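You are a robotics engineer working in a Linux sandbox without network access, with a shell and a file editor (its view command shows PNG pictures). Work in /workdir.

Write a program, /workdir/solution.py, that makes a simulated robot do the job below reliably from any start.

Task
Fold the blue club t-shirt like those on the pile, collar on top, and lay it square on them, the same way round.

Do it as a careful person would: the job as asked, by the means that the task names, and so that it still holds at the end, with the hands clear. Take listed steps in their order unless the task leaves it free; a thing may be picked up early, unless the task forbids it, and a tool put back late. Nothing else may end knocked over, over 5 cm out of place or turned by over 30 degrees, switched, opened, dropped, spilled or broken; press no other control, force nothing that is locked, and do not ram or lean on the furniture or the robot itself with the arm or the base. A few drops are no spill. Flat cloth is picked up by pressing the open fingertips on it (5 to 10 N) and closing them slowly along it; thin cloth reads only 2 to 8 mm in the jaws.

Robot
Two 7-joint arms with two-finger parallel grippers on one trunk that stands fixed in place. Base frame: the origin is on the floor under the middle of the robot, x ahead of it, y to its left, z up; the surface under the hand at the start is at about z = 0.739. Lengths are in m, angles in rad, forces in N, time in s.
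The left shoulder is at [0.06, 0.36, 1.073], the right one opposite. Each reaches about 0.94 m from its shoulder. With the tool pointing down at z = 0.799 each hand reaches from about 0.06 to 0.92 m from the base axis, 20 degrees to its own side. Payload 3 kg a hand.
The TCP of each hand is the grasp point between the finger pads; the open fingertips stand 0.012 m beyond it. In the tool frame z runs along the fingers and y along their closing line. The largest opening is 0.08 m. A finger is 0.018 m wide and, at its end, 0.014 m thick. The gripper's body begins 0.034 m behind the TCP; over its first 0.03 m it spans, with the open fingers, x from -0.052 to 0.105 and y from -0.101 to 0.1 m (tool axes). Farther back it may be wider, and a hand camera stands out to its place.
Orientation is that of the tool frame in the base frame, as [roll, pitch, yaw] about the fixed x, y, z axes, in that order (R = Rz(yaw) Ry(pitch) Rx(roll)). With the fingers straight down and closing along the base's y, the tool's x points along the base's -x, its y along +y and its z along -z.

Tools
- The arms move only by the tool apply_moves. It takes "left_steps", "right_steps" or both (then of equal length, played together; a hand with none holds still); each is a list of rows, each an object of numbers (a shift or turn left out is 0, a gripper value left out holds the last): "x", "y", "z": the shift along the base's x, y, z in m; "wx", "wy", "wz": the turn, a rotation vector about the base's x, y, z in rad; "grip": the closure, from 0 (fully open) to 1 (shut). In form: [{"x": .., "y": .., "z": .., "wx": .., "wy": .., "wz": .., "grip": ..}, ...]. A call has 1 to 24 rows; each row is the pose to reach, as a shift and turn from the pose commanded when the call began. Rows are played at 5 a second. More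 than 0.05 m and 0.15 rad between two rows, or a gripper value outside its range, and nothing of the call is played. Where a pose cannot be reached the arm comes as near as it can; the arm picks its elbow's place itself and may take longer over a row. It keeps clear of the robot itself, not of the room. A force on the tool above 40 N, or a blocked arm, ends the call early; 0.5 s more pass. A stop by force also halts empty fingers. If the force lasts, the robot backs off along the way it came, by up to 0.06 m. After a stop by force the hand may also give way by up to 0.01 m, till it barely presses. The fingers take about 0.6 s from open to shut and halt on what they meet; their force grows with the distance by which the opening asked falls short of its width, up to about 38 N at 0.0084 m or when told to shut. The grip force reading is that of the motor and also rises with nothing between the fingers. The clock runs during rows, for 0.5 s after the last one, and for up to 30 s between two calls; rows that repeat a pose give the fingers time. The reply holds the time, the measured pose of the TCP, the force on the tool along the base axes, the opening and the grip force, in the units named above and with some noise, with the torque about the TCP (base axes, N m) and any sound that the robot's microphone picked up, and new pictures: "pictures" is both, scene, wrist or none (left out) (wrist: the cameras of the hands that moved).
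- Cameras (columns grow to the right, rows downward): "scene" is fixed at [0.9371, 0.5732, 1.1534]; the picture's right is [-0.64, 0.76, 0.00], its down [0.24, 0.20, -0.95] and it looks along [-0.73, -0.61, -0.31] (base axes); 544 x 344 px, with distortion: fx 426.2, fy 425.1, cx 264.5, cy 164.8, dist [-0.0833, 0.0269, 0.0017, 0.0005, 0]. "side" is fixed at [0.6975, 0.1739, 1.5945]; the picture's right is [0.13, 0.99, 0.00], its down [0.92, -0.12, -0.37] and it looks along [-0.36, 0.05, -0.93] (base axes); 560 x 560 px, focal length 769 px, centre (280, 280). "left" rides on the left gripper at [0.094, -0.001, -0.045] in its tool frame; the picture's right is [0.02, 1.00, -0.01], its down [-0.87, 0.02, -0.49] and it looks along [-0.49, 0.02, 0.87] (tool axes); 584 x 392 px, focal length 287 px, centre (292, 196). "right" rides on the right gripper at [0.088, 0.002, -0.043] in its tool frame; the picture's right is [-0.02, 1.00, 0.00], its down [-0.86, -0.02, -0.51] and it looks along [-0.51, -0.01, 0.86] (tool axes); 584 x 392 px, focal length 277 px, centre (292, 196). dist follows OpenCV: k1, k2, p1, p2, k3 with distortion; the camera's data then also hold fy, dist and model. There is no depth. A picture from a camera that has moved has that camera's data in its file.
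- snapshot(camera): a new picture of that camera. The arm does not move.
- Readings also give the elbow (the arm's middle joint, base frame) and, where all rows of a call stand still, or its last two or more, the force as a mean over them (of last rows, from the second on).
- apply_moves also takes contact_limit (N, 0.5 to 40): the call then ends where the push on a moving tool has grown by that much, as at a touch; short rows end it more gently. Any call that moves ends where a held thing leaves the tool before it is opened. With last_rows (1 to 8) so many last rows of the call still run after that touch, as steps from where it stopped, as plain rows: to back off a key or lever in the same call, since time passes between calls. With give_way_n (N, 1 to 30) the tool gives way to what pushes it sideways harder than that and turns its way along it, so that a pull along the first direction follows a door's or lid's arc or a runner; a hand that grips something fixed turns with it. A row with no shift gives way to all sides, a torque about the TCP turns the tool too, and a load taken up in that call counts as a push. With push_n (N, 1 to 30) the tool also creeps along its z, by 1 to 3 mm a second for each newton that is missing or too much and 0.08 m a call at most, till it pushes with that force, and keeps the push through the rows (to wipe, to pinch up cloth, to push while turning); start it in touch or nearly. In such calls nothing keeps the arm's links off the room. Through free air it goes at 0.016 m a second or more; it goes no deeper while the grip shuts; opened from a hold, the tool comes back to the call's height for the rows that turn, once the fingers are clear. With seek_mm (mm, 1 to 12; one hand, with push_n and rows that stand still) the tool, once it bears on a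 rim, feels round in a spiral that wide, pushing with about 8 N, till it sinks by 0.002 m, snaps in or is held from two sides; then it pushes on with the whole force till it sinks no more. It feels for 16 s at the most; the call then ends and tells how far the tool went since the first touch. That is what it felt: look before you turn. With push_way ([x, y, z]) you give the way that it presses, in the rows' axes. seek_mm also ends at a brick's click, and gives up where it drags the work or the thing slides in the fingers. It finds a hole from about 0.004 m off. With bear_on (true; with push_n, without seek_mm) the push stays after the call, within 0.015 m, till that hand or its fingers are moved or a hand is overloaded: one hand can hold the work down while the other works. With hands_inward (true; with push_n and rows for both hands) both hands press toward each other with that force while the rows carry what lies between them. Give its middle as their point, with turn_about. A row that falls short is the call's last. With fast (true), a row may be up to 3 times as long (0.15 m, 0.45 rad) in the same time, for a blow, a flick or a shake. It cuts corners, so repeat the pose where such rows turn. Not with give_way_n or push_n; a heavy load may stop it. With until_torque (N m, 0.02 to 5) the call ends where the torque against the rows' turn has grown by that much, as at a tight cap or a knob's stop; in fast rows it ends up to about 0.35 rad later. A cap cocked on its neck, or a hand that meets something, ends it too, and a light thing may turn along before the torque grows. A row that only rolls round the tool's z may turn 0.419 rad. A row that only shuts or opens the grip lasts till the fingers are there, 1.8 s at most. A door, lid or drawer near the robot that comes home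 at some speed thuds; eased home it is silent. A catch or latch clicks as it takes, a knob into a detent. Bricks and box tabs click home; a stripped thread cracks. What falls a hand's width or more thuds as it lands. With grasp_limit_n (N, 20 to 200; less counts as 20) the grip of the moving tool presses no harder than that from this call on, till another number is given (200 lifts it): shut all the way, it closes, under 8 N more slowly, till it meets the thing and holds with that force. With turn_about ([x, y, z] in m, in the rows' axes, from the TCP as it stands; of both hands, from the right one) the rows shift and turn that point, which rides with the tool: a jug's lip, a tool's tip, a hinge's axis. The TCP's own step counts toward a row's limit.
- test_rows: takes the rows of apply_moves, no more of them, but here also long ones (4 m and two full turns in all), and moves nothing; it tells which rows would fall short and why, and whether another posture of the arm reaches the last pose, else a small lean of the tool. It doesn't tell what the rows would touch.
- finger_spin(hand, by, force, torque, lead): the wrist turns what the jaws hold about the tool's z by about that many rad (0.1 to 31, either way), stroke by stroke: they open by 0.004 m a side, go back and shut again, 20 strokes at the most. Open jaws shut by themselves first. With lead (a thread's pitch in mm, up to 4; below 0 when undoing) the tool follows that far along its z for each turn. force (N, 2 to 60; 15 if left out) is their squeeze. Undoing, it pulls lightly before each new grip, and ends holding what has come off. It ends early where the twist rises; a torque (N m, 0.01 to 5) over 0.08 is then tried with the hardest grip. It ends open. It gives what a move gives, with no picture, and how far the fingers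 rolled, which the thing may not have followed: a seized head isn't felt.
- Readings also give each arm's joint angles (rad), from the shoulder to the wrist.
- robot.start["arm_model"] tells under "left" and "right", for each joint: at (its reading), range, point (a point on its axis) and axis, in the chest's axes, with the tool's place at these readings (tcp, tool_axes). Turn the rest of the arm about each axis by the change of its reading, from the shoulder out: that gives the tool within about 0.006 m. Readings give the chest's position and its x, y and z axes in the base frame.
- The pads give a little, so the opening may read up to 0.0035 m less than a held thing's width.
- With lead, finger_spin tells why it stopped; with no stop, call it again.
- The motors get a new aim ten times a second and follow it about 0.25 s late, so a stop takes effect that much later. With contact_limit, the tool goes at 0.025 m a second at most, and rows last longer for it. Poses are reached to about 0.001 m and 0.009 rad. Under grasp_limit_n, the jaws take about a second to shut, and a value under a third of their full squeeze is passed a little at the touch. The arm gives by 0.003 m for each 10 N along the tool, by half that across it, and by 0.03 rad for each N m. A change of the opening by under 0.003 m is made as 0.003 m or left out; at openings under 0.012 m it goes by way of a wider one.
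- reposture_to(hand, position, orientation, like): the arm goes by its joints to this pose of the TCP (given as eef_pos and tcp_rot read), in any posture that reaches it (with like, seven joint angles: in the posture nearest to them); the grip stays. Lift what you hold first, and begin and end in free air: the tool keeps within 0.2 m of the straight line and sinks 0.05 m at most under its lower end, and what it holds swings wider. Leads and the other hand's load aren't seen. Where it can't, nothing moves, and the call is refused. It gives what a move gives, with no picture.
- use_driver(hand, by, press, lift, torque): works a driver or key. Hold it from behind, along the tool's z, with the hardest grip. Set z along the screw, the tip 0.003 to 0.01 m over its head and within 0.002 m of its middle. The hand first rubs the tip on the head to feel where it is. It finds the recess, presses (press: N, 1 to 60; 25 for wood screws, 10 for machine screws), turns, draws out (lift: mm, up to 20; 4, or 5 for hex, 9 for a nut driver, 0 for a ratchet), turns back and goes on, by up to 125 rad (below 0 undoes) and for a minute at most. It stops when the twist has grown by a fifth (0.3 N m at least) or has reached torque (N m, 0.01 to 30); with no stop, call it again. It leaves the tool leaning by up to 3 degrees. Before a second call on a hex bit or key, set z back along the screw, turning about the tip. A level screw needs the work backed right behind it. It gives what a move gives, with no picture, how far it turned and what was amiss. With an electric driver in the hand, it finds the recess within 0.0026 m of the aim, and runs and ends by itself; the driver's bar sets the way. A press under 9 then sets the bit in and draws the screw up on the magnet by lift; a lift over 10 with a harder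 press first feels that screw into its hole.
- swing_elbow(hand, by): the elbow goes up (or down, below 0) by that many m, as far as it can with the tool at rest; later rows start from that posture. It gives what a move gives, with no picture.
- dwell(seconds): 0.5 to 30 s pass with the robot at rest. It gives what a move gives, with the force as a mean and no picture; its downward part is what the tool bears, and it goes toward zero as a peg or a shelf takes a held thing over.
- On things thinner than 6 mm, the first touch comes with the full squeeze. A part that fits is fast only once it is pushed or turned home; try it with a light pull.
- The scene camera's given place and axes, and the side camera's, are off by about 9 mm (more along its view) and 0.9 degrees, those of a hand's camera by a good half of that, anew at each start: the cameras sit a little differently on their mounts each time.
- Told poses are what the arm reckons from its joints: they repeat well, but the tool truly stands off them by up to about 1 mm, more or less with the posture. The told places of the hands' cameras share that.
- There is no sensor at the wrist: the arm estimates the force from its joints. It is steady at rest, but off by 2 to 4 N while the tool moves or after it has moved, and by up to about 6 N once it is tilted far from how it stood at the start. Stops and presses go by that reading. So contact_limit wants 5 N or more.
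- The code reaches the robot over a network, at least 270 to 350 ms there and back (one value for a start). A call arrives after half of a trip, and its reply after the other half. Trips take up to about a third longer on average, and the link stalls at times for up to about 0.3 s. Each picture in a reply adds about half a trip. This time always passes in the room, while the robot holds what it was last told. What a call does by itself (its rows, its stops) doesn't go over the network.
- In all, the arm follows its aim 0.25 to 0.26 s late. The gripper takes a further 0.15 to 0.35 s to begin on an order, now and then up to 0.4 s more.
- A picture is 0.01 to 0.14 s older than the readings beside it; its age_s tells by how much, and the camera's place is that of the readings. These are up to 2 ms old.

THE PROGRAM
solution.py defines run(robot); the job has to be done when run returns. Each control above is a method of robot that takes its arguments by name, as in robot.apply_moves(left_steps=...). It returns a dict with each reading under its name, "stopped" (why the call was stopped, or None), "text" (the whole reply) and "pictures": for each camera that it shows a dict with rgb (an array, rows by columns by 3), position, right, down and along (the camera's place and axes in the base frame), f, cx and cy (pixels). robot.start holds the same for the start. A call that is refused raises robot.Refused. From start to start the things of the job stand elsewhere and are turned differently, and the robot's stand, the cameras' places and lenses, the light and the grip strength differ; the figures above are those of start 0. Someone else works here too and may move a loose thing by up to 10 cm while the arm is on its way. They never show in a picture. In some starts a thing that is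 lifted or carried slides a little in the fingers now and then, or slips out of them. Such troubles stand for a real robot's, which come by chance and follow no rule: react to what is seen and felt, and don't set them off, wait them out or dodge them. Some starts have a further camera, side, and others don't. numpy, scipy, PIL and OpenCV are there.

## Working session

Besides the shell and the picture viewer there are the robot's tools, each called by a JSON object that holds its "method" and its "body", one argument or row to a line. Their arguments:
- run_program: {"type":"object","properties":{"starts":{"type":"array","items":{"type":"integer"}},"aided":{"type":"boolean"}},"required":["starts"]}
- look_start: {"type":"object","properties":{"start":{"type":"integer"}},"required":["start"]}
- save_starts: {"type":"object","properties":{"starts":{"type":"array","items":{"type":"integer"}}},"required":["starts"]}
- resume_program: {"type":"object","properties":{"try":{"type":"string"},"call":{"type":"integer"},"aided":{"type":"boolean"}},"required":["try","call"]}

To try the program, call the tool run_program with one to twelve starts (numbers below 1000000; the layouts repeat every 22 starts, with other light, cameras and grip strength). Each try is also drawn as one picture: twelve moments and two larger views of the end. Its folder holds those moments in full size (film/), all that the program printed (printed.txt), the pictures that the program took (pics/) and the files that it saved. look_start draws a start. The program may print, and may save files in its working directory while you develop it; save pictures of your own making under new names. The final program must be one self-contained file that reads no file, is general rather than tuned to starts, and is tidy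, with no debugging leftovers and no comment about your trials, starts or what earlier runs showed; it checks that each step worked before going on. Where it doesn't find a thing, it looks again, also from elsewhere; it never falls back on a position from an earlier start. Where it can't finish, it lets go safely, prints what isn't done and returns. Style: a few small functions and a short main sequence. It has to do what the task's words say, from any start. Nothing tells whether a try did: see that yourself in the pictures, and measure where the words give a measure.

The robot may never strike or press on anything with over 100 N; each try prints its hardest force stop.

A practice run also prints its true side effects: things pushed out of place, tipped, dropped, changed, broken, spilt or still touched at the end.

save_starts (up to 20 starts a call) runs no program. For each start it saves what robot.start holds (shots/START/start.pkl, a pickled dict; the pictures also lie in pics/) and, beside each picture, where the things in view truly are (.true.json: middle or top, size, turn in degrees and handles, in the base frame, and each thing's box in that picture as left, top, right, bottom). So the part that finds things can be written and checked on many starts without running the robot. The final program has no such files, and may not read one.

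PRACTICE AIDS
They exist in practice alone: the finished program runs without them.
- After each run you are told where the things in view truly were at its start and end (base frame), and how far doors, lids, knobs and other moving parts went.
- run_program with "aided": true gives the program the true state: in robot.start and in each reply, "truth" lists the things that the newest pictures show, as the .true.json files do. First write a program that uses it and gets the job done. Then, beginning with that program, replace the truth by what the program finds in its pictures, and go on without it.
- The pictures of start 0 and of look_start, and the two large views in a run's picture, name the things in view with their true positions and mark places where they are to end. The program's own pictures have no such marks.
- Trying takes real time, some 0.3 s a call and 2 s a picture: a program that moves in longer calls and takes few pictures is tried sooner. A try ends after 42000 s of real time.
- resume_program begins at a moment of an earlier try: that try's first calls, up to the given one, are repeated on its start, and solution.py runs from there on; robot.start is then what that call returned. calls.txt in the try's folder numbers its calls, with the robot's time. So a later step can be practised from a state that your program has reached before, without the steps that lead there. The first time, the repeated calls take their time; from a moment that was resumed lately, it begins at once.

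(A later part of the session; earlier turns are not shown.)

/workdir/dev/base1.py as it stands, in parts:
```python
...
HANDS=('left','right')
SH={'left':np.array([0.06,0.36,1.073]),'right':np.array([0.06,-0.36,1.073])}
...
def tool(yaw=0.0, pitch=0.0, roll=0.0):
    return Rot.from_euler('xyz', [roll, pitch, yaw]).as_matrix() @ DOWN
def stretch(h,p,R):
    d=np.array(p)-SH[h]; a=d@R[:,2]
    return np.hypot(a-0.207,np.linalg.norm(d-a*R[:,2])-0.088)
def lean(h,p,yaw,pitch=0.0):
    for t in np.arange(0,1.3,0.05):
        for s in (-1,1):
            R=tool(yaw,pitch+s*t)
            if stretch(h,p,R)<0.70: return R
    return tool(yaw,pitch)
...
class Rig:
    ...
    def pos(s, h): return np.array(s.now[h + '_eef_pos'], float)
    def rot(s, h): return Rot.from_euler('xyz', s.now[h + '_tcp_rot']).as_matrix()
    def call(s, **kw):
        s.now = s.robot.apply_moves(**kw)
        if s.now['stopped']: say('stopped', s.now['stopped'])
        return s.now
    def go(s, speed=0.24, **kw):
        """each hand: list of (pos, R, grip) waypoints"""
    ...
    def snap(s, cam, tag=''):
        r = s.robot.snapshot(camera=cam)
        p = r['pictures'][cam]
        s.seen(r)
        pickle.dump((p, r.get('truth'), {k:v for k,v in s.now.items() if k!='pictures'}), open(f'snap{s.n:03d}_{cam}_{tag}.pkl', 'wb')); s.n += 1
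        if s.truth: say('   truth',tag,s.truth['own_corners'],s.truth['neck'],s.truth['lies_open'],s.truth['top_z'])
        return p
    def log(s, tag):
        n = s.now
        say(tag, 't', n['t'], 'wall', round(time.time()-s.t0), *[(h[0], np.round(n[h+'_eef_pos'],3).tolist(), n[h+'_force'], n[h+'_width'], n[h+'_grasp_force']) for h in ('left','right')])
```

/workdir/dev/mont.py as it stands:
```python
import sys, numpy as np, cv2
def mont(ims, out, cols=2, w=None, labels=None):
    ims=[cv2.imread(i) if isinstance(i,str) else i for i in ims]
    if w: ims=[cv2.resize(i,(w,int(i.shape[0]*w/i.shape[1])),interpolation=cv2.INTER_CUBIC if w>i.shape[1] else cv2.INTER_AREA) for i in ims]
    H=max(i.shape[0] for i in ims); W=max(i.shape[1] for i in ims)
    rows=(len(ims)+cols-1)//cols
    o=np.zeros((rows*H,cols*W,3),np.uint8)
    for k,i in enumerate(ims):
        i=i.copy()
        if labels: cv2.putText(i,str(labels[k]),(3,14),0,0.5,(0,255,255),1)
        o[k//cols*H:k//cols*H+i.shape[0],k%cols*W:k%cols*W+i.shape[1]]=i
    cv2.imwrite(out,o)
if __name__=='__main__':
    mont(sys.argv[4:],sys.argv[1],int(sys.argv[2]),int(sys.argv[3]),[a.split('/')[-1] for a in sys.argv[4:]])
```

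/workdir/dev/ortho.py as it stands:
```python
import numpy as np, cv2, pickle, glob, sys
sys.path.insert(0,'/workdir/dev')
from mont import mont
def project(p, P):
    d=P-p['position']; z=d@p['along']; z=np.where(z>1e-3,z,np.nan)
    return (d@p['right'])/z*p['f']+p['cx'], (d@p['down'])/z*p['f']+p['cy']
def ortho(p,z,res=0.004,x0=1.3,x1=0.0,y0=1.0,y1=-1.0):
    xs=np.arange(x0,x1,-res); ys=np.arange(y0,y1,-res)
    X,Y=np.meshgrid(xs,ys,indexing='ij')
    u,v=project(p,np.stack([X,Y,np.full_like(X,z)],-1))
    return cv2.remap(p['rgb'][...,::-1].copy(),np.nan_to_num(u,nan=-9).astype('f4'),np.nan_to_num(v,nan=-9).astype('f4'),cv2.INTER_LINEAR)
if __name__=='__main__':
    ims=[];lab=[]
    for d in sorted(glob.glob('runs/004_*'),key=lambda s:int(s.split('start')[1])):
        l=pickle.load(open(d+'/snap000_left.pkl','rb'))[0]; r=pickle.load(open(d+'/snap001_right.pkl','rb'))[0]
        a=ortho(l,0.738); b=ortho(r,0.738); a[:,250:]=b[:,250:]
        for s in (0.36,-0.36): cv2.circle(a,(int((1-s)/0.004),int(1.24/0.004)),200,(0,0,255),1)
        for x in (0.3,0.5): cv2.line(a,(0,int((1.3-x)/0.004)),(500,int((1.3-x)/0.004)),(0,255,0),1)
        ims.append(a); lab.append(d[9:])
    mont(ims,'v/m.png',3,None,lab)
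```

```bash
cd /workdir; cat runs/005_start2/log.txt; cat > dev/snaps.py <<'E'
import sys,glob,pickle,numpy as np,cv2
sys.path.insert(0,'/workdir/dev')
from mont import mont
from ortho import ortho
# usage: snaps.py cols res x0 x1 y0 y1 globs...
cols=int(sys.argv[1]); res,x1,x0,y1,y0=map(float,sys.argv[2:7])
ims=[];lab=[]
for f in sys.argv[7:]:
    p,T,*_=pickle.load(open(f,'rb'))
    im=ortho(p,0.745,res,x0,x1,y0,y1)
    for t in T or []:
        if 'own_corners' in t:
            for q,c in zip(t['own_corners']+[t['neck']],[(0,0,255),(0,0,255),(0,255,0),(0,255,0),(0,255,255)]):
                cv2.circle(im,(int((y0-q[1])/res),int((x0-q[0])/res)),3,c,1)
    ims.append(im); lab.append(f.replace('runs/','').replace('.pkl','').replace('snap',''))
mont(ims,'/workdir/v/m.png',cols,None,lab)
E
python3 dev/snaps.py 4 0.002 0.35 0.95 -0.3 0.5 $(ls runs/005_*/snap*.pkl | grep -v scene)
```

```text
in heap t 3.5 wall 8 ('l', [0.58, 0.4, 1.085], [-2.0, 2.4, 0.1], 0.0799, 0.1) ('r', [0.585, -0.032, 0.79], [0.1, -2.5, 0.1], 0.064, 0.1)
heap t 6.6 wall 50 ('l', [0.58, 0.4, 1.085], [-1.6, 2.4, 0.0], 0.0799, 0.0) ('r', [0.584, -0.031, 0.79], [0.0, -1.1, 0.5], 0.0085, 34.8)
lifted t 11.7 wall 123 ('l', [0.58, 0.498, 1.085], [-2.9, 1.7, 0.5], 0.0799, 0.1) ('r', [0.58, 0.25, 1.284], [-2.2, -2.4, 1.6], 0.0081, 34.0)
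   truth hang1 [[0.556, 0.227, 1.098], [0.609, 0.243, 1.175], [0.583, 0.245, 1.093], [0.519, 0.267, 0.915]] [0.653, 0.236, 1.003] 0.1 1.315
laid t 16.6 wall 190 ('l', [0.58, 0.499, 1.085], [-1.0, 0.9, 1.2], 0.0799, 0.0) ('r', [0.58, -0.199, 0.795], [-0.7, -1.0, 0.9], 0.0081, 33.6)
   truth strip1 [[0.523, -0.123, 0.738], [0.597, -0.154, 0.748], [0.576, -0.062, 0.735], [0.464, 0.133, 0.737]] [0.671, 0.068, 0.738] 0.35 0.816
tip [0.54116743 0.1288172 ]
over t 24.2 wall 224 ('l', [0.541, 0.121, 0.764], [0.7, 1.5, 1.1], 0.0451, 0.2) ('r', [0.581, -0.45, 1.086], [0.9, 0.7, -0.9], 0.0799, 0.1)
pinched t 27.3 wall 252 ('l', [0.543, 0.121, 0.749], [-1.5, 0.8, 7.9], 0.0022, 36.5) ('r', [0.581, -0.45, 1.086], [0.6, 0.9, -0.5], 0.0799, 0.0)
lifted t 32.2 wall 294 ('l', [0.578, -0.2, 1.351], [-1.2, 2.4, -2.1], 0.0022, 36.0) ('r', [0.581, -0.45, 1.085], [3.0, -0.5, -2.0], 0.0799, 0.0)
   truth hang2 [[0.632, -0.182, 0.952], [0.521, -0.193, 0.821], [0.65, -0.185, 0.928], [0.554, -0.181, 1.277]] [0.606, -0.148, 1.194] 0.14 1.366
laid t 38.4 wall 343 ('l', [0.581, 0.449, 0.795], [-0.6, 2.8, 0.2], 0.0022, 36.0) ('r', [0.581, -0.45, 1.086], [2.9, -0.6, -1.4], 0.0799, 0.0)
   truth strip2 [[0.613, 0.106, 0.739], [0.53, -0.061, 0.745], [0.64, 0.091, 0.735], [0.536, 0.463, 0.741]] [0.557, 0.294, 0.737] 0.43 0.807
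tip [ 0.54187179 -0.05398718]
over t 45.5 wall 403 ('l', [0.581, 0.449, 0.795], [-0.3, 3.2, 0.0], 0.0022, 35.4) ('r', [0.543, -0.047, 0.763], [0.7, -1.5, 1.9], 0.0448, 0.0)
pinched t 48.8 wall 430 ('l', [0.581, 0.449, 0.795], [-0.7, 3.3, 0.0], 0.0022, 35.8) ('r', [0.543, -0.046, 0.751], [-0.5, -3.6, 5.8], 0.0019, 36.3)
D 0.49869664125598434
two t 52.7 wall 461 ('l', [0.781, 0.35, 1.154], [-1.2, 3.1, -0.8], 0.0022, 36.1) ('r', [0.78, -0.15, 1.153], [0.0, -1.8, -0.1], 0.0019, 35.9)
   truth hang3 [[0.766, 0.058, 0.867], [0.78, -0.157, 1.141], [0.787, 0.059, 0.821], [0.769, 0.385, 1.088]] [0.773, 0.285, 0.983] 0.2 1.169
laid t 57.5 wall 496 ('l', [0.439, 0.349, 0.776], [-0.1, 2.0, -0.4], 0.0022, 36.1) ('r', [0.44, -0.15, 0.774], [0.2, -2.7, 1.5], 0.0019, 36.5)
   truth tri [[0.696, 0.053, 0.736], [0.435, -0.154, 0.742], [0.768, 0.054, 0.743], [0.491, 0.383, 0.75]] [0.608, 0.284, 0.736] 0.55 0.779
over t 73.0 wall 535 ('l', [0.496, 0.364, 0.764], [0.2, 2.0, 0.6], 0.0444, 0.0) ('r', [0.749, 0.06, 0.764], [1.1, 0.7, 1.6], 0.0451, 0.0)
pinched t 76.2 wall 559 ('l', [0.497, 0.364, 0.749], [-0.2, 1.9, 3.6], 0.0037, 36.7) ('r', [0.75, 0.064, 0.75], [1.2, -0.9, 5.8], 0.0, 27.9)
two t 79.5 wall 590 ('l', [0.579, 0.31, 1.252], [-1.6, 2.0, -2.2], 0.0037, 36.1) ('r', [0.581, -0.11, 1.251], [-0.2, -2.5, -2.4], 0.0, 28.0)
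D 0.46 t 80.7 wall 600 ('l', [0.58, 0.33, 1.254], [-0.9, 2.6, -1.2], 0.0037, 35.7) ('r', [0.58, -0.13, 1.255], [-0.2, -0.3, 0.4], 0.0, 27.5)
D 0.48 t 81.8 wall 611 ('l', [0.58, 0.339, 1.255], [-0.6, 2.3, 0.0], 0.0037, 36.3) ('r', [0.579, -0.14, 1.255], [1.1, 0.3, 1.0], 0.0, 27.1)
D 0.50 t 82.9 wall 620 ('l', [0.58, 0.351, 1.255], [-0.9, 2.2, -0.8], 0.0037, 36.2) ('r', [0.581, -0.15, 1.255], [-0.2, -0.1, -0.7], 0.0, 28.2)
D 0.52 t 84.1 wall 628 ('l', [0.581, 0.36, 1.255], [-1.4, 0.6, -1.4], 0.0037, 36.2) ('r', [0.58, -0.16, 1.255], [-0.4, 0.3, 1.4], 0.0, 27.9)
D 0.54 t 85.3 wall 636 ('l', [0.579, 0.37, 1.255], [-1.0, 1.8, -1.3], 0.0037, 35.4) ('r', [0.58, -0.17, 1.255], [0.0, -1.2, 1.2], 0.0, 28.0)
D 0.56 t 86.4 wall 643 ('l', [0.58, 0.38, 1.255], [-1.7, 1.9, -1.3], 0.0037, 35.3) ('r', [0.58, -0.179, 1.255], [-1.1, -0.4, 1.9], 0.0, 28.2)
   truth hang4 [[0.58, 0.353, 0.895], [0.575, 0.257, 0.736], [0.593, 0.385, 0.753], [0.586, 0.394, 1.248]] [0.52, 0.363, 1.0] 0.11 1.26
laid t 92.3 wall 693 ('l', [0.42, 0.373, 0.775], [-0.5, 2.1, -0.9], 0.0037, 35.6) ('r', [0.42, -0.172, 0.776], [0.3, -2.3, -0.2], 0.0, 28.0)
short left 0.01 ['left hand out of reach, approached as far as the arm can: row 7 (row 7: the arm is stretched; short by 0.011 m and 0.035 rad)', "left joints allow a turn about the tool's z of: [4.189, -1.571]", "right joints allow a turn about the tool's z of: [2.269, -4.014]"]
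   truth flat [[0.73, 0.336, 0.751], [0.784, 0.273, 0.736], [0.846, 0.377, 0.735], [0.404, 0.373, 0.752]] [0.62, 0.378, 0.736] 0.33 0.785
```

View /workdir/v/m.png

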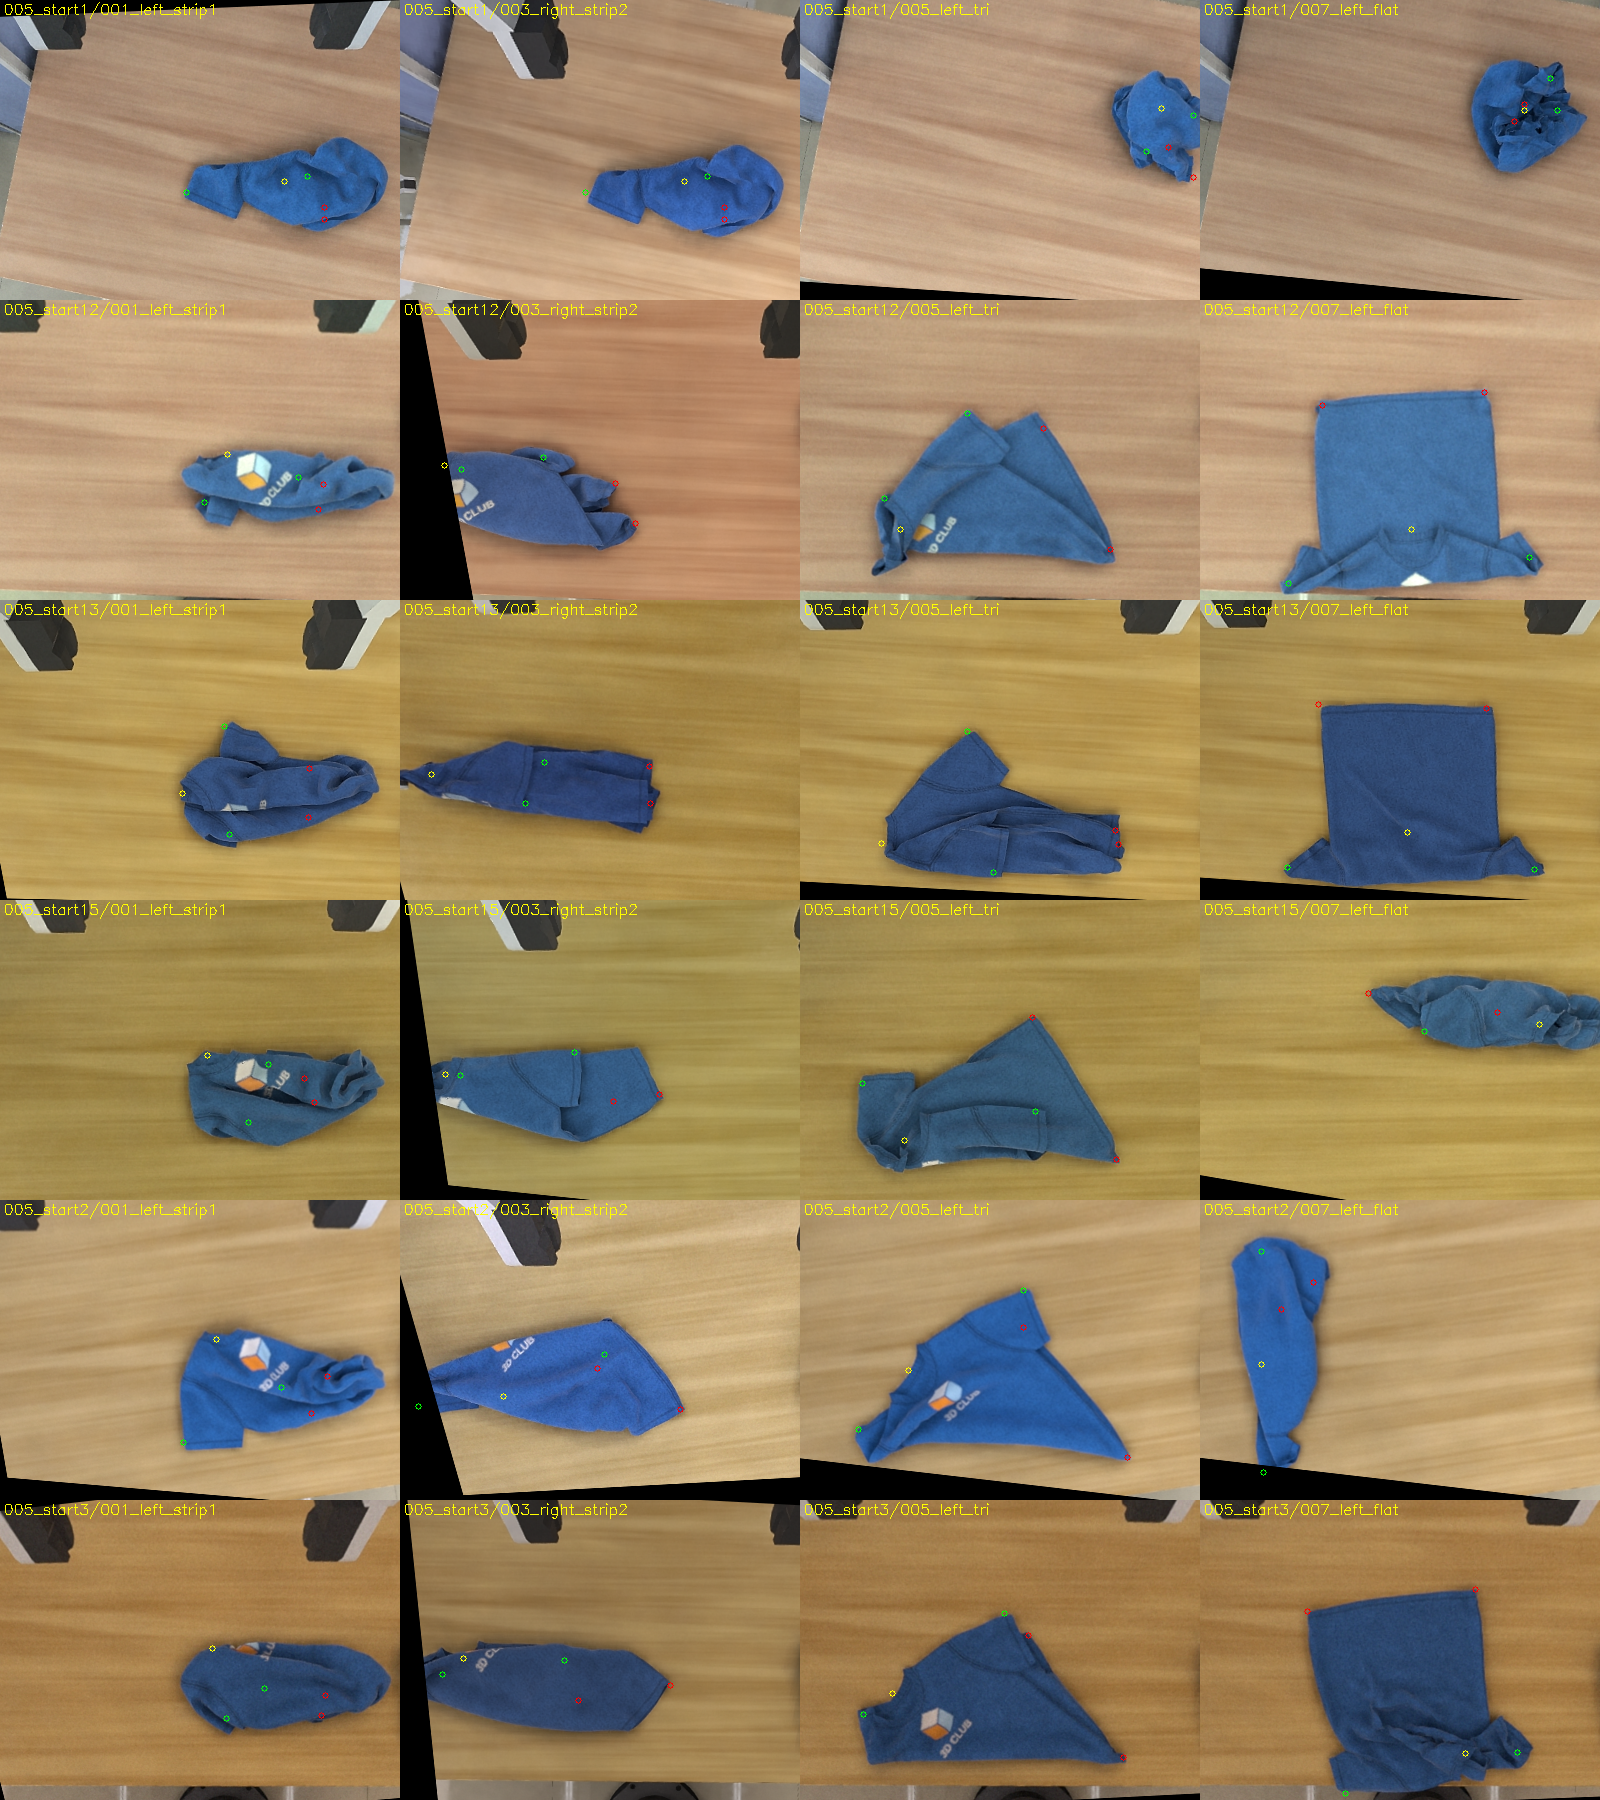

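```bash
cd /workdir; grep -v truth runs/005_start1/log.txt | cut -c1-260 | head -8; grep -h pinched runs/005_start{3,12,13,15}/log.txt | cut -c1-200; grep "^D 0" runs/005_start{3,12,13}/log.txt | cut -c1-200; cat runs/005_start2/calls.txt | tr '\n' ';' | sed 's/apply_moves/m/g'; python3 dev/mont.py v/m.png 4 400 runs/005_start1/film/0[1-4]*.png runs/005_start{3,13}/pics/0[0-9][1-9]_scene.png runs/005_start{3,13}/pics/0[1-9]0_scene.png 2>/dev/null || python3 dev/mont.py v/m.png 4 400 runs/005_start1/film/0[1-4]*.png $(ls runs/005_start{3,13}/pics/*_scene.png | grep -v 000_)
```

```text
in heap t 3.5 wall 8 ('l', [0.58, 0.4, 1.087], [-0.9, -0.3, 1.7], 0.0799, 0.0) ('r', [0.552, -0.112, 0.792], [-1.5, 0.5, 1.9], 0.0641, 0.1)
heap t 9.2 wall 97 ('l', [0.58, 0.4, 1.087], [-0.7, -0.5, 1.0], 0.0799, 0.0) ('r', [0.552, -0.112, 0.792], [-2.1, 1.3, -0.4], 0.0086, 9.3)
lifted t 14.3 wall 165 ('l', [0.58, 0.499, 1.087], [-0.1, 0.3, 0.3], 0.0799, 0.0) ('r', [0.58, 0.25, 1.287], [-3.6, -1.5, -2.3], 0.0084, 8.1)
laid t 19.7 wall 243 ('l', [0.58, 0.499, 1.087], [1.6, -0.2, 1.1], 0.0799, 0.1) ('r', [0.58, -0.199, 0.797], [-1.8, -1.7, -1.8], 0.0082, 8.5)
tip [0.57194505 0.11830769]
over t 27.2 wall 290 ('l', [0.572, 0.11, 0.765], [-0.9, -0.3, 1.1], 0.0451, 0.0) ('r', [0.58, -0.45, 1.087], [0.2, -0.6, -0.8], 0.0799, 0.1)
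pinched t 30.8 wall 318 ('l', [0.573, 0.109, 0.75], [-0.1, -0.9, 9.2], 0.0, 17.8) ('r', [0.58, -0.45, 1.087], [0.0, -0.5, -0.8], 0.0799, 0.0)
lifted t 36.2 wall 330 ('l', [0.579, -0.199, 1.353], [-0.6, -2.1, 0.7], 0.0, 18.2) ('r', [0.58, -0.45, 1.087], [-0.6, -1.9, -1.0], 0.0799, 0.0)
pinched t 30.2 wall 311 ('l', [0.588, 0.115, 0.753], [0.2, -1.6, 7.0], 0.0035, 37.4) ('r', [0.579, -0.451, 1.086], [-0.5, -0.6, -0.5], 0.0798, 0.1)
pinched t 54.2 wall 600 ('l', [0.58, 0.449, 0.796], [-0.9, 1.1, -0.5], 0.0035, 36.9) ('r', [0.583, -0.014, 0.75], [-1.4, -0.7, 8.1], 0.0031, 14.6)
pinched t 84.6 wall 823 ('l', [0.522, 0.353, 0.753], [-0.6, -1.3, 7.7], 0.0073, 6.3) ('r', [0.705, 0.099, 0.751], [-1.5, -0.3, 8.7], 0.0025, 37.3)
pinched t 28.6 wall 277 ('l', [0.598, 0.114, 0.763], [-0.8, -0.4, 7.3], 0.0042, 38.9) ('r', [0.58, -0.45, 1.095], [0.4, 1.7, 0.0], 0.0802, 0.0)
pinched t 50.3 wall 521 ('l', [0.58, 0.448, 0.805], [1.9, -1.6, 0.2], 0.0038, 39.1) ('r', [0.496, 0.051, 0.759], [0.7, -0.2, 8.0], 0.0019, 39.0)
pinched t 79.0 wall 748 ('l', [0.552, 0.309, 0.762], [-0.5, 0.2, 9.0], 0.0042, 39.0) ('r', [0.707, 0.169, 0.762], [-0.3, 0.6, 8.4], 0.0057, 4.4)
pinched t 32.4 wall 340 ('l', [0.56, 0.117, 0.757], [-0.3, -3.2, 8.1], 0.0047, 4.2) ('r', [0.579, -0.45, 1.089], [0.8, -0.2, 0.8], 0.0798, 0.1)
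pinched t 53.0 wall 533 ('l', [0.58, 0.45, 0.798], [1.6, -1.8, -0.5], 0.0021, 38.5) ('r', [0.563, 0.006, 0.755], [0.3, 0.0, 8.1], 0.0049, 37.9)
pinched t 76.0 wall 686 ('l', [0.671, 0.158, 0.752], [-0.8, -1.3, 2.0], 0.0026, 37.6) ('r', [0.427, 0.111, 0.756], [0.0, 0.0, 3.1], 0.0075, 8.0)
pinched t 24.4 wall 239 ('l', [0.574, 0.102, 0.76], [-1.7, -3.0, 8.5], 0.0042, 34.2) ('r', [0.58, -0.45, 1.094], [-0.7, -0.8, -0.2], 0.0801, 0.0)
pinched t 45.6 wall 460 ('l', [0.58, 0.448, 0.804], [-2.0, -1.0, 0.5], 0.0038, 34.0) ('r', [0.563, -0.0, 0.758], [-1.7, 0.0, 7.8], 0.0024, 34.1)
pinched t 72.0 wall 605 ('l', [0.579, 0.356, 0.758], [-3.0, -2.0, 8.3], 0.0035, 33.8) ('r', [0.522, 0.048, 0.761], [-1.3, 1.3, 7.6], 0.0028, 34.2)
runs/005_start3/log.txt:D 0.4650005376340978
runs/005_start3/log.txt:D 0.46 t 88.8 wall 868 ('l', [0.58, 0.322, 1.256], [0.3, -26.9, -1.1], 0.0046, 36.8) ('r', [0.577, -0.122, 1.255], [-1.9, 30.9, -2.8], 0.0025, 36.4)
runs/005_start12/log.txt:D 0.40838296977224703
runs/005_start12/log.txt:D 0.46 t 85.2 wall 803 ('l', [0.581, 0.33, 1.265], [1.3, -2.7, -0.2], 0.003, 39.1) ('r', [0.581, -0.13, 1.265], [0.9, 1.4, -1.1], 0.003, 38.9)
runs/005_start12/log.txt:D 0.48 t 86.2 wall 812 ('l', [0.58, 0.34, 1.265], [0.6, -2.9, 0.3], 0.003, 39.1) ('r', [0.58, -0.14, 1.264], [0.1, 2.8, -1.3], 0.003, 38.9)
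runs/005_start12/log.txt:D 0.50 t 87.2 wall 819 ('l', [0.58, 0.35, 1.265], [0.3, -4.1, -1.1], 0.003, 39.0) ('r', [0.58, -0.149, 1.265], [-0.1, 5.2, 0.7], 0.003, 38.5)
runs/005_start13/log.txt:D 0.4462674198280667
runs/005_start13/log.txt:D 0.46 t 80.7 wall 740 ('l', [0.581, 0.33, 1.258], [2.0, -2.7, -1.4], 0.0023, 37.7) ('r', [0.58, -0.13, 1.257], [0.6, -0.3, -0.3], 0.0036, 37.7)
runs/005_start13/log.txt:D 0.48 t 81.9 wall 748 ('l', [0.58, 0.339, 1.258], [0.5, -3.4, -1.9], 0.0023, 37.4) ('r', [0.581, -0.14, 1.258], [0.2, 0.5, 0.3], 0.0036, 38.4)
runs/005_start13/log.txt:D 0.50 t 83.0 wall 755 ('l', [0.58, 0.35, 1.258], [2.5, -4.0, 0.8], 0.0023, 38.3) ('r', [0.58, -0.15, 1.258], [0.3, 0.2, 0.0], 0.0036, 38.5)
runs/005_start13/log.txt:D 0.52 t 84.0 wall 761 ('l', [0.58, 0.36, 1.258], [1.8, -2.8, -1.2], 0.0023, 37.8) ('r', [0.58, -0.158, 1.258], [0.0, 2.3, 0.8], 0.0036, 37.7)
runs/005_start13/log.txt:D 0.54 t 85.0 wall 767 ('l', [0.58, 0.37, 1.258], [3.0, -5.5, -1.1], 0.0023, 37.9) ('r', [0.579, -0.171, 1.259], [0.7, 2.6, 0.2], 0.0036, 38.0)
1 1.9 s m;2 3.5 s m;3 6.6 s m;4 11.7 s m;5 12.1 s snapshot;6 16.6 s m;7 20.4 s m;8 20.7 s snapshot;9 22.9 s m;10 24.2 s m;11 27.3 s m;12 32.2 s m;13 32.6 s snapshot;14 38.4 s m;15 41.3 s m;16 41.7 s snapshot;17 44.2 s m;18 45.5 s m;19 48.8 s m;20 52.7 s m;21 53.1 s snapshot;22 57.5 s m;23 60.1 s m;24 62.2 s m;25 65.9 s m;26 66.3 s snapshot;27 70.9 s m;28 73.0 s m;29 76.2 s m;30 79.5 s m;31 80.7 s m;32 81.8 s m;33 82.9 s m;34 84.1 s m;35 85.3 s m;36 86.4 s m;37 86.8 s snapshot;38 92.3 s m;39 94.1 s m;40 95.4 s m;41 99.2 s m;42 99.6 s snapshot;
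```

View /workdir/v/m.png

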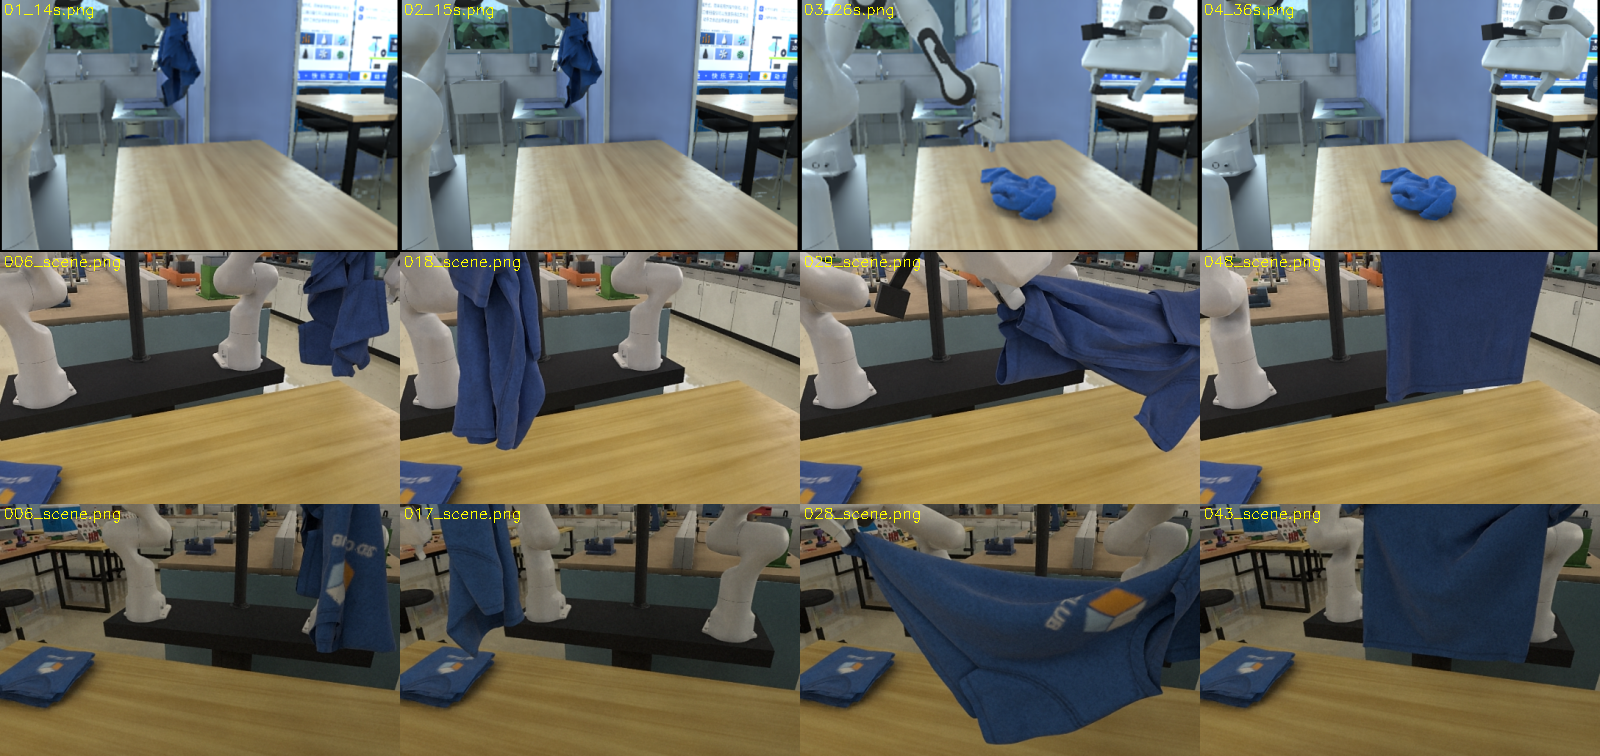

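```bash
cd /workdir; grep -v truth runs/005_start1/log.txt | cut -c1-230 | sed -n 9,24p; grep -h short runs/005_*/log.txt | cut -c1-250
```

```text
laid t 42.2 wall 334 ('l', [0.58, 0.449, 0.798], [-0.3, -1.9, 0.8], 0.0, 17.6) ('r', [0.58, -0.45, 1.087], [-1.7, -2.0, -2.1], 0.0799, 0.1)
tip [ 0.57480277 -0.25276817]
over t 49.2 wall 344 ('l', [0.58, 0.449, 0.797], [0.8, -0.7, -0.3], 0.0, 17.9) ('r', [0.575, -0.245, 0.765], [-2.8, -0.3, 1.1], 0.0449, 0.1)
pinched t 52.9 wall 387 ('l', [0.58, 0.449, 0.797], [0.4, -0.6, -0.2], 0.0, 18.1) ('r', [0.575, -0.244, 0.754], [-3.2, -0.2, 8.3], 0.0089, 22.7)
D 0.6946432969517521
stopped stopped in row 14 (left hand): the force on the tool passed its limit at 157 N (the readings are from after the stop); the commanded pose is now the measured one
two t 56.4 wall 432 ('l', [0.704, 0.453, 1.162], [-7.7, -1.2, 5.1], 0.0, 18.3) ('r', [0.709, -0.245, 1.153], [1.3, 0.9, -5.4], 0.0084, 23.1)
stopped stopped in row 2 (left hand): the force on the tool passed its limit at 58 N (the readings are from after the stop); the commanded pose is now the measured one
laid t 58.0 wall 455 ('l', [0.705, 0.45, 1.157], [-5.6, 0.8, 2.2], 0.0, 18.2) ('r', [0.712, -0.248, 1.147], [-2.7, -0.3, -2.5], 0.0084, 23.0)
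short left 0.019 ['left hand out of reach, approached as far as the arm can: row 6 (row 6: the arm is stretched; short by 0.02 m and 0.087 rad)', "left joints allow a turn about the tool's z of: [4.014, -1.745]", "right joints all
short left 0.216 ['left hand out of reach, approached as far as the arm can: row 4 (row 4: the arm would meet the other arm; short by 0.041 m and 0.087 rad)', "left joints allow a turn about the tool's z of: [4.014, -2.269]", "rig
short right 0.099 ['left hand out of reach, approached as far as the arm can: row 4 (row 4: the arm would meet the other arm; short by 0.041 m and 0.087 rad)', "left joints allow a turn about the tool's z of: [4.014, -2.269]", "ri
short right 0.013 ["left joints allow a turn about the tool's z of: [3.665, -2.618]", "right joints allow a turn about the tool's z of: [2.443, -3.316]"]
over t 71.6 wall 525 ('l', [0.67, -0.191, 0.772], [-6.3, 21.5, 13.4], 0.0444, 0.1) ('r', [0.718, -0.278, 0.76], [5.5, -21.1, -5.2], 0.0444, 0.0)
pinched t 78.2 wall 648 ('l', [0.669, -0.188, 0.772], [-2.2, 18.1, 2.6], 0.006, 3.1) ('r', [0.717, -0.275, 0.758], [-1.5, -18.0, 8.8], 0.0091, 18.3)
stopped stopped in row 5 (left hand): the held thing left the tool; the commanded pose is now the measured one
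short left 0.019 ['left hand out of reach, approached as far as the arm can: row 6 (row 6: the arm is stretched; short by 0.02 m and 0.087 rad)', "left joints allow a turn about the tool's z of: [4.014, -1.745]", "right joints allow a turn about the 
short left 0.216 ['left hand out of reach, approached as far as the arm can: row 4 (row 4: the arm would meet the other arm; short by 0.041 m and 0.087 rad)', "left joints allow a turn about the tool's z of: [4.014, -2.269]", "right joints allow a tu
short right 0.099 ['left hand out of reach, approached as far as the arm can: row 4 (row 4: the arm would meet the other arm; short by 0.041 m and 0.087 rad)', "left joints allow a turn about the tool's z of: [4.014, -2.269]", "right joints allow a t
short right 0.013 ["left joints allow a turn about the tool's z of: [3.665, -2.618]", "right joints allow a turn about the tool's z of: [2.443, -3.316]"]
short left 0.021 ['left hand out of reach, approached as far as the arm can: row 6 (row 6: the arm is stretched; short by 0.022 m and 0.122 rad)', "left joints allow a turn about the tool's z of: [4.014, -1.745]", "right joints allow a turn about the
short left 0.015 ['left hand out of reach, approached as far as the arm can: row 6 (row 6: the arm is stretched; short by 0.016 m and 0.052 rad)', "left joints allow a turn about the tool's z of: [4.189, -1.571]", "right joints allow a turn about the
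short left 0.015 ['left hand out of reach, approached as far as the arm can: row 7 (row 7: the arm is stretched; short by 0.016 m and 0.052 rad)', "left joints allow a turn about the tool's z of: [4.189, -1.571]", "right joints allow a turn about the
short left 0.012 ['left hand out of reach, approached as far as the arm can: row 6 (row 6: the arm is stretched; short by 0.013 m and 0.035 rad)', "left joints allow a turn about the tool's z of: [4.189, -1.571]", "right joints allow a turn about the
short left 0.014 ['left hand out of reach, approached as far as the arm can: row 7 (row 7: the arm is stretched; short by 0.014 m and 0.052 rad)', "left joints allow a turn about the tool's z of: [3.84, -1.745]", "right joints allow a turn about the 
short left 0.014 ['left hand out of reach, approached as far as the arm can: row 6 (row 6: the arm is stretched; short by 0.015 m and 0.052 rad)', "left joints allow a turn about the tool's z of: [4.189, -1.571]", "right joints allow a turn about the
short left 0.025 ['left hand out of reach, approached as far as the arm can: row 6 (row 6: the arm is stretched; short by 0.025 m and 0.175 rad)', "left joints allow a turn about the tool's z of: [4.014, -1.745]", "right joints allow a turn about the
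short left 0.01 ['left hand out of reach, approached as far as the arm can: row 7 (row 7: the arm is stretched; short by 0.011 m and 0.035 rad)', "left joints allow a turn about the tool's z of: [4.189, -1.571]", "right joints allow a turn about the 
short left 0.01 ['left hand out of reach, approached as far as the arm can: row 6 (row 6: the arm is stretched; short by 0.011 m and 0.035 rad)', "left joints allow a turn about the tool's z of: [4.189, -1.571]", "right joints allow a turn about the 
short left 0.027 ["left joints allow a turn about the tool's z of: [1.047, -4.712]", "right joints allow a turn about the tool's z of: [4.538, -1.047]"]
short right 0.028 ["left joints allow a turn about the tool's z of: [1.047, -4.712]", "right joints allow a turn about the tool's z of: [4.538, -1.047]"]
short left 0.012 ['left hand out of reach, approached as far as the arm can: row 7 (row 7: the arm is stretched; short by 0.012 m and 0.035 rad)', "left joints allow a turn about the tool's z of: [4.189, -1.571]", "right joints allow a turn about the
```

```bash
cd /workdir; cat > dev/base2.py <<'E'

def reach(h,p,R):
    d=np.array(p)-SH[h]; ax=np.cross([0,0,-1.0],d); ax/=np.linalg.norm(ax)
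    for t in np.arange(0,1.7,0.03):
        Q=Rot.from_rotvec(ax*t).as_matrix()@R
        if stretch(h,p,Q)<0.695: break
    return Q
def unit(v): return v/np.linalg.norm(v)
class G(Rig):
    def setup(g):
        g.zt=0.737
    def pinch(g,pts,opening=0.04,f=8):
        zt=g.zt
        g.go(speed=0.45,**{h:[([*xy,zt+0.10],lean(h,[*xy,zt+0.01],yaw),1-opening/0.08)]*2 for h,(xy,yaw) in pts.items()})
        g.go(**{h:([*xy,zt+0.028],lean(h,[*xy,zt+0.01],yaw)) for h,(xy,yaw) in pts.items()})
        g.call(**{h+'_steps':[{}]*4+[dict(grip=1)] for h in pts},push_n=f); g.log('pinched')
    def path(g,speed=0.24,**w):
        """per hand list of (x,y,height,yaw[,pitch,roll])"""
        o={}
        for h,l in w.items():
            o[h]=[]
            for q in l:
                p=[q[0],q[1],g.zt+q[2]]; o[h].append((p,reach(h,p,tool(*q[3:]))))
        return g.go(speed=speed,**o)
    def release(g,hs,op=0.03):
        g.call(**{h+'_steps':[dict(grip=1-op/0.08)] for h in hs})
        g.go(**{h:[(g.pos(h)-0.06*g.rot(h)[:,2],None)] for h in hs})
    def look(g,tag,x=0.6,y=0.08,z=0.5):
        g.go(speed=0.45,left=[([x,y,g.zt+z],tool(0,0.4),0)]*2,right=[([0.5,-0.35,g.zt+0.3],tool(0.5,0),0)]*2)
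        return g.snap('left',tag)
E
cat > dev/e4.py <<'E'
def run(robot):
    g=G(robot); g.setup(); g.snap('left','a')
    H=np.array(sorted(g.truth['own_corners'][:2],key=lambda p:-p[1]))[:,:2]; c=np.array(g.truth['centre'][:2])
    P=[h+0.03*unit(c-h) for h in H]
    g.pinch({'left':(P[0],-0.8),'right':(P[1],0.8)})
    D=np.linalg.norm(P[0]-P[1])-0.005
    def two(*w):
        return {h:[(x-s*D/2*np.sin(a),y+s*D/2*np.cos(a),z,a-s*yw) for x,y,z,a,yw in w] for h,s in (('left',1),('right',-1))}
    g.path(**two((0.58,0.08,0.52,0,1.0),(0.57,0.0,0.52,-0.4,1.0),(0.56,-0.06,0.52,-0.8,1.0),(0.55,-0.12,0.52,-1.2,1.0),(0.55,-0.19,0.50,-1.57,1.0))); g.log('hang'); g.snap('scene','hang')
    g.path(**two((0.55,-0.15,0.45,-1.57,1.0),(0.55,0.05,0.25,-1.57,0.9),(0.55,0.27,0.04,-1.57,0.8),(0.55,0.32,0.025,-1.57,0.8))); g.log('laid')
    g.release(HANDS); g.look('flat'); g.look('flat2',0.5,0.08,0.5); g.log('end')
E
cat dev/base1.py dev/base2.py dev/e4.py > solution.py
```

```text
(no output)
```

{"method": "resume_program", "body": {
  "try": "005_start13",
  "call": 41,
  "aided": true
}}

```text
start 13: the program ran to its end; ended at 129 s after 14 calls; force stops 0; side effects: none; picture: runs/006_start13/film.png
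truly, at the start (base frame, m): blue club t-shirt middle [0.581, -0.019, 0.767], its own corners (two of the hem, then the upper outer ends) [[0.501, -0.023, 0.739], [0.579, -0.049, 0.742], [0.596, -0.104, 0.738], [0.501, 0.049, 0.738]], the middle of its top edge [0.683, -0.011, 0.746], 18% lying open; folded club t-shirt middle [0.533, -0.449, 0.768], turned -116.0 degrees; folded club t-shirt middle [0.539, -0.456, 0.747], turned -119.0 degrees
truly, at the end (base frame, m): blue club t-shirt middle [0.394, -0.176, 0.766], its own corners (two of the hem, then the upper outer ends) [[0.464, -0.255, 0.745], [0.413, -0.226, 0.773], [0.367, -0.245, 0.742], [0.48, -0.239, 0.738]], the middle of its top edge [0.316, -0.067, 0.744], 16% lying open; folded club t-shirt middle [0.533, -0.449, 0.768], turned -116.0 degrees; folded club t-shirt middle [0.539, -0.456, 0.747], turned -119.0 degrees
```

```bash
cd /workdir; R=$(ls -d runs/* | tail -1); cut -c1-260 $R/log.txt; python3 dev/snaps.py 2 0.001 0.2 0.9 -0.3 0.45 $R/snap*flat*.pkl
```

```text
   truth a [[0.74, 0.263, 0.739], [0.733, -0.074, 0.739], [0.412, -0.168, 0.749], [0.415, 0.325, 0.749]] [0.484, 0.086, 0.739] 0.73 0.763
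pinched t 110.0 wall 49 ('l', [0.717, 0.243, 0.752], [0.2, -2.5, 8.0], 0.0, 29.7) ('r', [0.709, -0.056, 0.753], [1.3, 0.9, 7.9], 0.0042, 10.9)
short left 0.079 ['left hand out of reach, approached as far as the arm can: row 1 (row 1: the arm would meet the other arm; short by 0.026 m and 0.105 rad)', "left joints allow a turn about the tool's z of: [1.745, -1.047]", "right joints allow a turn about t
hang t 117.3 wall 96 ('l', [0.692, -0.112, 1.247], [3.1, -1.3, 0.6], 0.0, 29.6) ('r', [0.404, -0.187, 1.238], [0.1, 1.0, -0.5], 0.0039, 10.2)
   truth hang [[0.43, -0.258, 0.938], [0.395, -0.201, 1.21], [0.392, -0.239, 0.896], [0.48, -0.239, 0.743]] [0.319, -0.102, 0.786] 0.13 1.24
short left 0.648 ['left hand out of reach, approached as far as the arm can: row 1 (row 1: the arm would meet the other arm; short by 0.03 m and 0.105 rad)', "left joints allow a turn about the tool's z of: [1.745, -4.014]", "right joints allow a turn about th
short right 0.665 ['left hand out of reach, approached as far as the arm can: row 1 (row 1: the arm would meet the other arm; short by 0.03 m and 0.105 rad)', "left joints allow a turn about the tool's z of: [1.745, -4.014]", "right joints allow a turn about t
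laid t 119.4 wall 111 ('l', [0.692, -0.115, 1.242], [2.6, -0.7, 0.9], 0.0, 29.2) ('r', [0.403, -0.169, 1.212], [0.8, 0.5, 0.0], 0.0039, 10.1)
short left 0.052 ['left hand out of reach, approached as far as the arm can: row 6 (row 6: joint 3 at its end (1 is at the shoulder); short by 0.003 m and 0.07 rad)', "left joints allow a turn about the tool's z of: [3.316, -2.269]", "right joints allow a turn
short right 0.077 ['left hand out of reach, approached as far as the arm can: row 6 (row 6: joint 3 at its end (1 is at the shoulder); short by 0.003 m and 0.07 rad)', "left joints allow a turn about the tool's z of: [3.316, -2.269]", "right joints allow a tur
   truth flat [[0.464, -0.255, 0.745], [0.413, -0.226, 0.773], [0.367, -0.245, 0.742], [0.48, -0.239, 0.738]] [0.316, -0.067, 0.744] 0.16 0.832
   truth flat2 [[0.464, -0.255, 0.745], [0.413, -0.226, 0.773], [0.367, -0.245, 0.742], [0.48, -0.239, 0.738]] [0.316, -0.067, 0.744] 0.16 0.832
end t 128.6 wall 132 ('l', [0.5, 0.081, 1.237], [0.8, -0.7, -2.8], 0.0796, 0.1) ('r', [0.5, -0.35, 1.037], [-0.2, 0.1, 0.4], 0.0796, 0.1)
```

View /workdir/v/m.png

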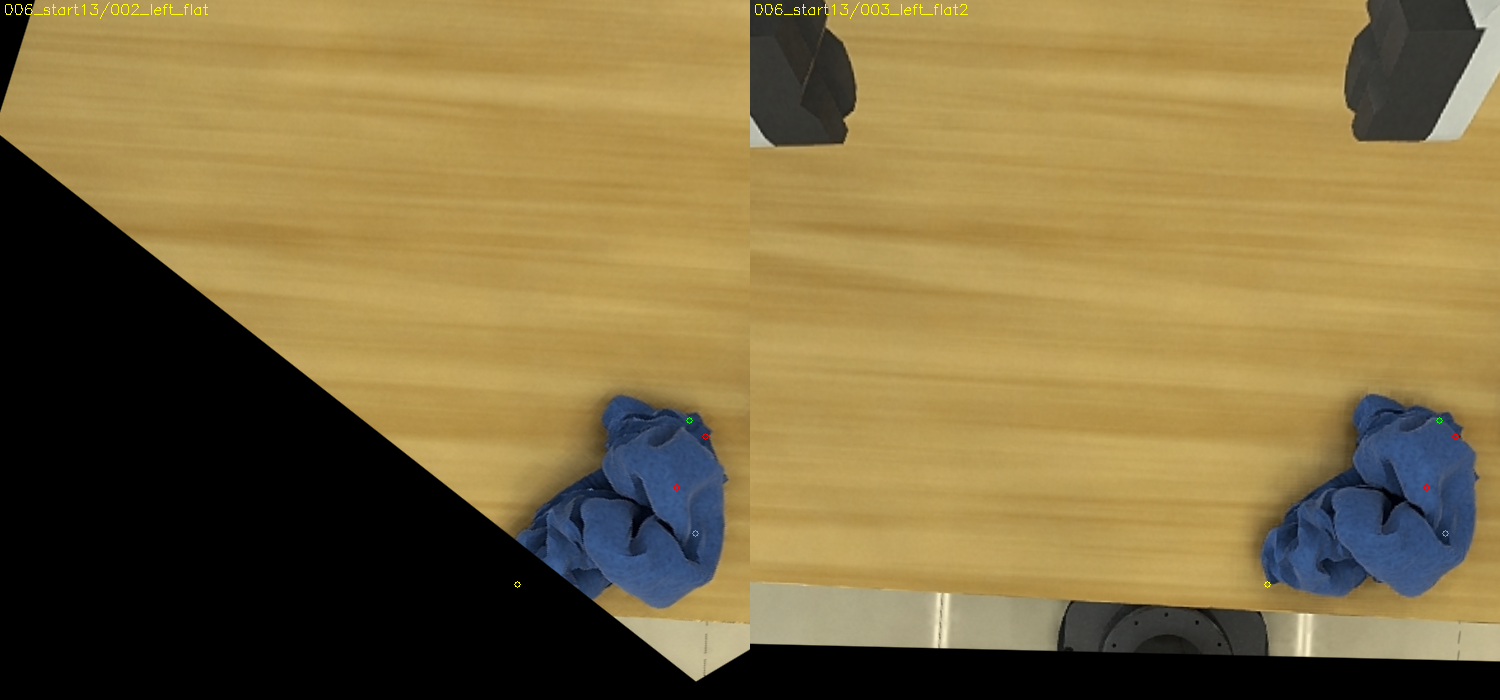

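```bash
cd /workdir; cat > dev/e5.py <<'E'
def run(robot):
    g=G(robot); g.setup(); zt=g.zt
    def test(tag,pts,op,rows,f=8,pre=4):
        g.go(speed=0.45,**{h:[([*xy,zt+0.06],lean(h,[*xy,zt+0.01],yaw),1-op/0.08)]*2 for h,(xy,yaw) in pts.items()})
        g.go(**{h:([*xy,zt+0.022],lean(h,[*xy,zt+0.01],yaw)) for h,(xy,yaw) in pts.items()})
        g0=1-op/0.08; t=g.now['t']
        if rows>0: r=[dict(grip=float(x)) for x in np.linspace(g0,1,rows+1)[1:]]
        else: r=[dict(grip=float(x),x=0.0003*(i%2*2-1)) for i,x in enumerate(np.linspace(g0,1,-rows+1)[1:])]
        g.call(**{h+'_steps':[{}]*pre+r for h in pts},push_n=f); g.log(tag+' %.1f'%(g.now['t']-t))
        g.go(**{h:(g.pos(h)+[0,0,0.035],None) for h in pts},pictures='wrist'); g.log('   up')
        g.go(**{h:(g.pos(h)-[0,0,0.025],None) for h in pts})
        g.call(**{h+'_steps':[dict(grip=g0),dict(z=0.03)] for h in pts})
    test('tang 4cm slow',{'left':((0.715,0.21),-1.57),'right':((0.70,-0.04),1.57)},0.04,-10)
    test('side scoop 5cm',{'left':((0.62,0.235),0),'right':((0.62,-0.065),0)},0.05,1)
    test('side tang 6cm',{'left':((0.55,0.22),-1.57),'right':((0.55,-0.06),1.57)},0.06,1)
    g.look('flat')
    test('mid 4cm fast',{'left':((0.66,0.08),0)},0.04,1,pre=1)
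    test('mid 4cm slow',{'left':((0.58,0.08),-1.57)},0.04,-10,pre=1)
    g.look('flat')
E
cat dev/base1.py dev/base2.py dev/e5.py > solution.py
```

```text
(no output)
```

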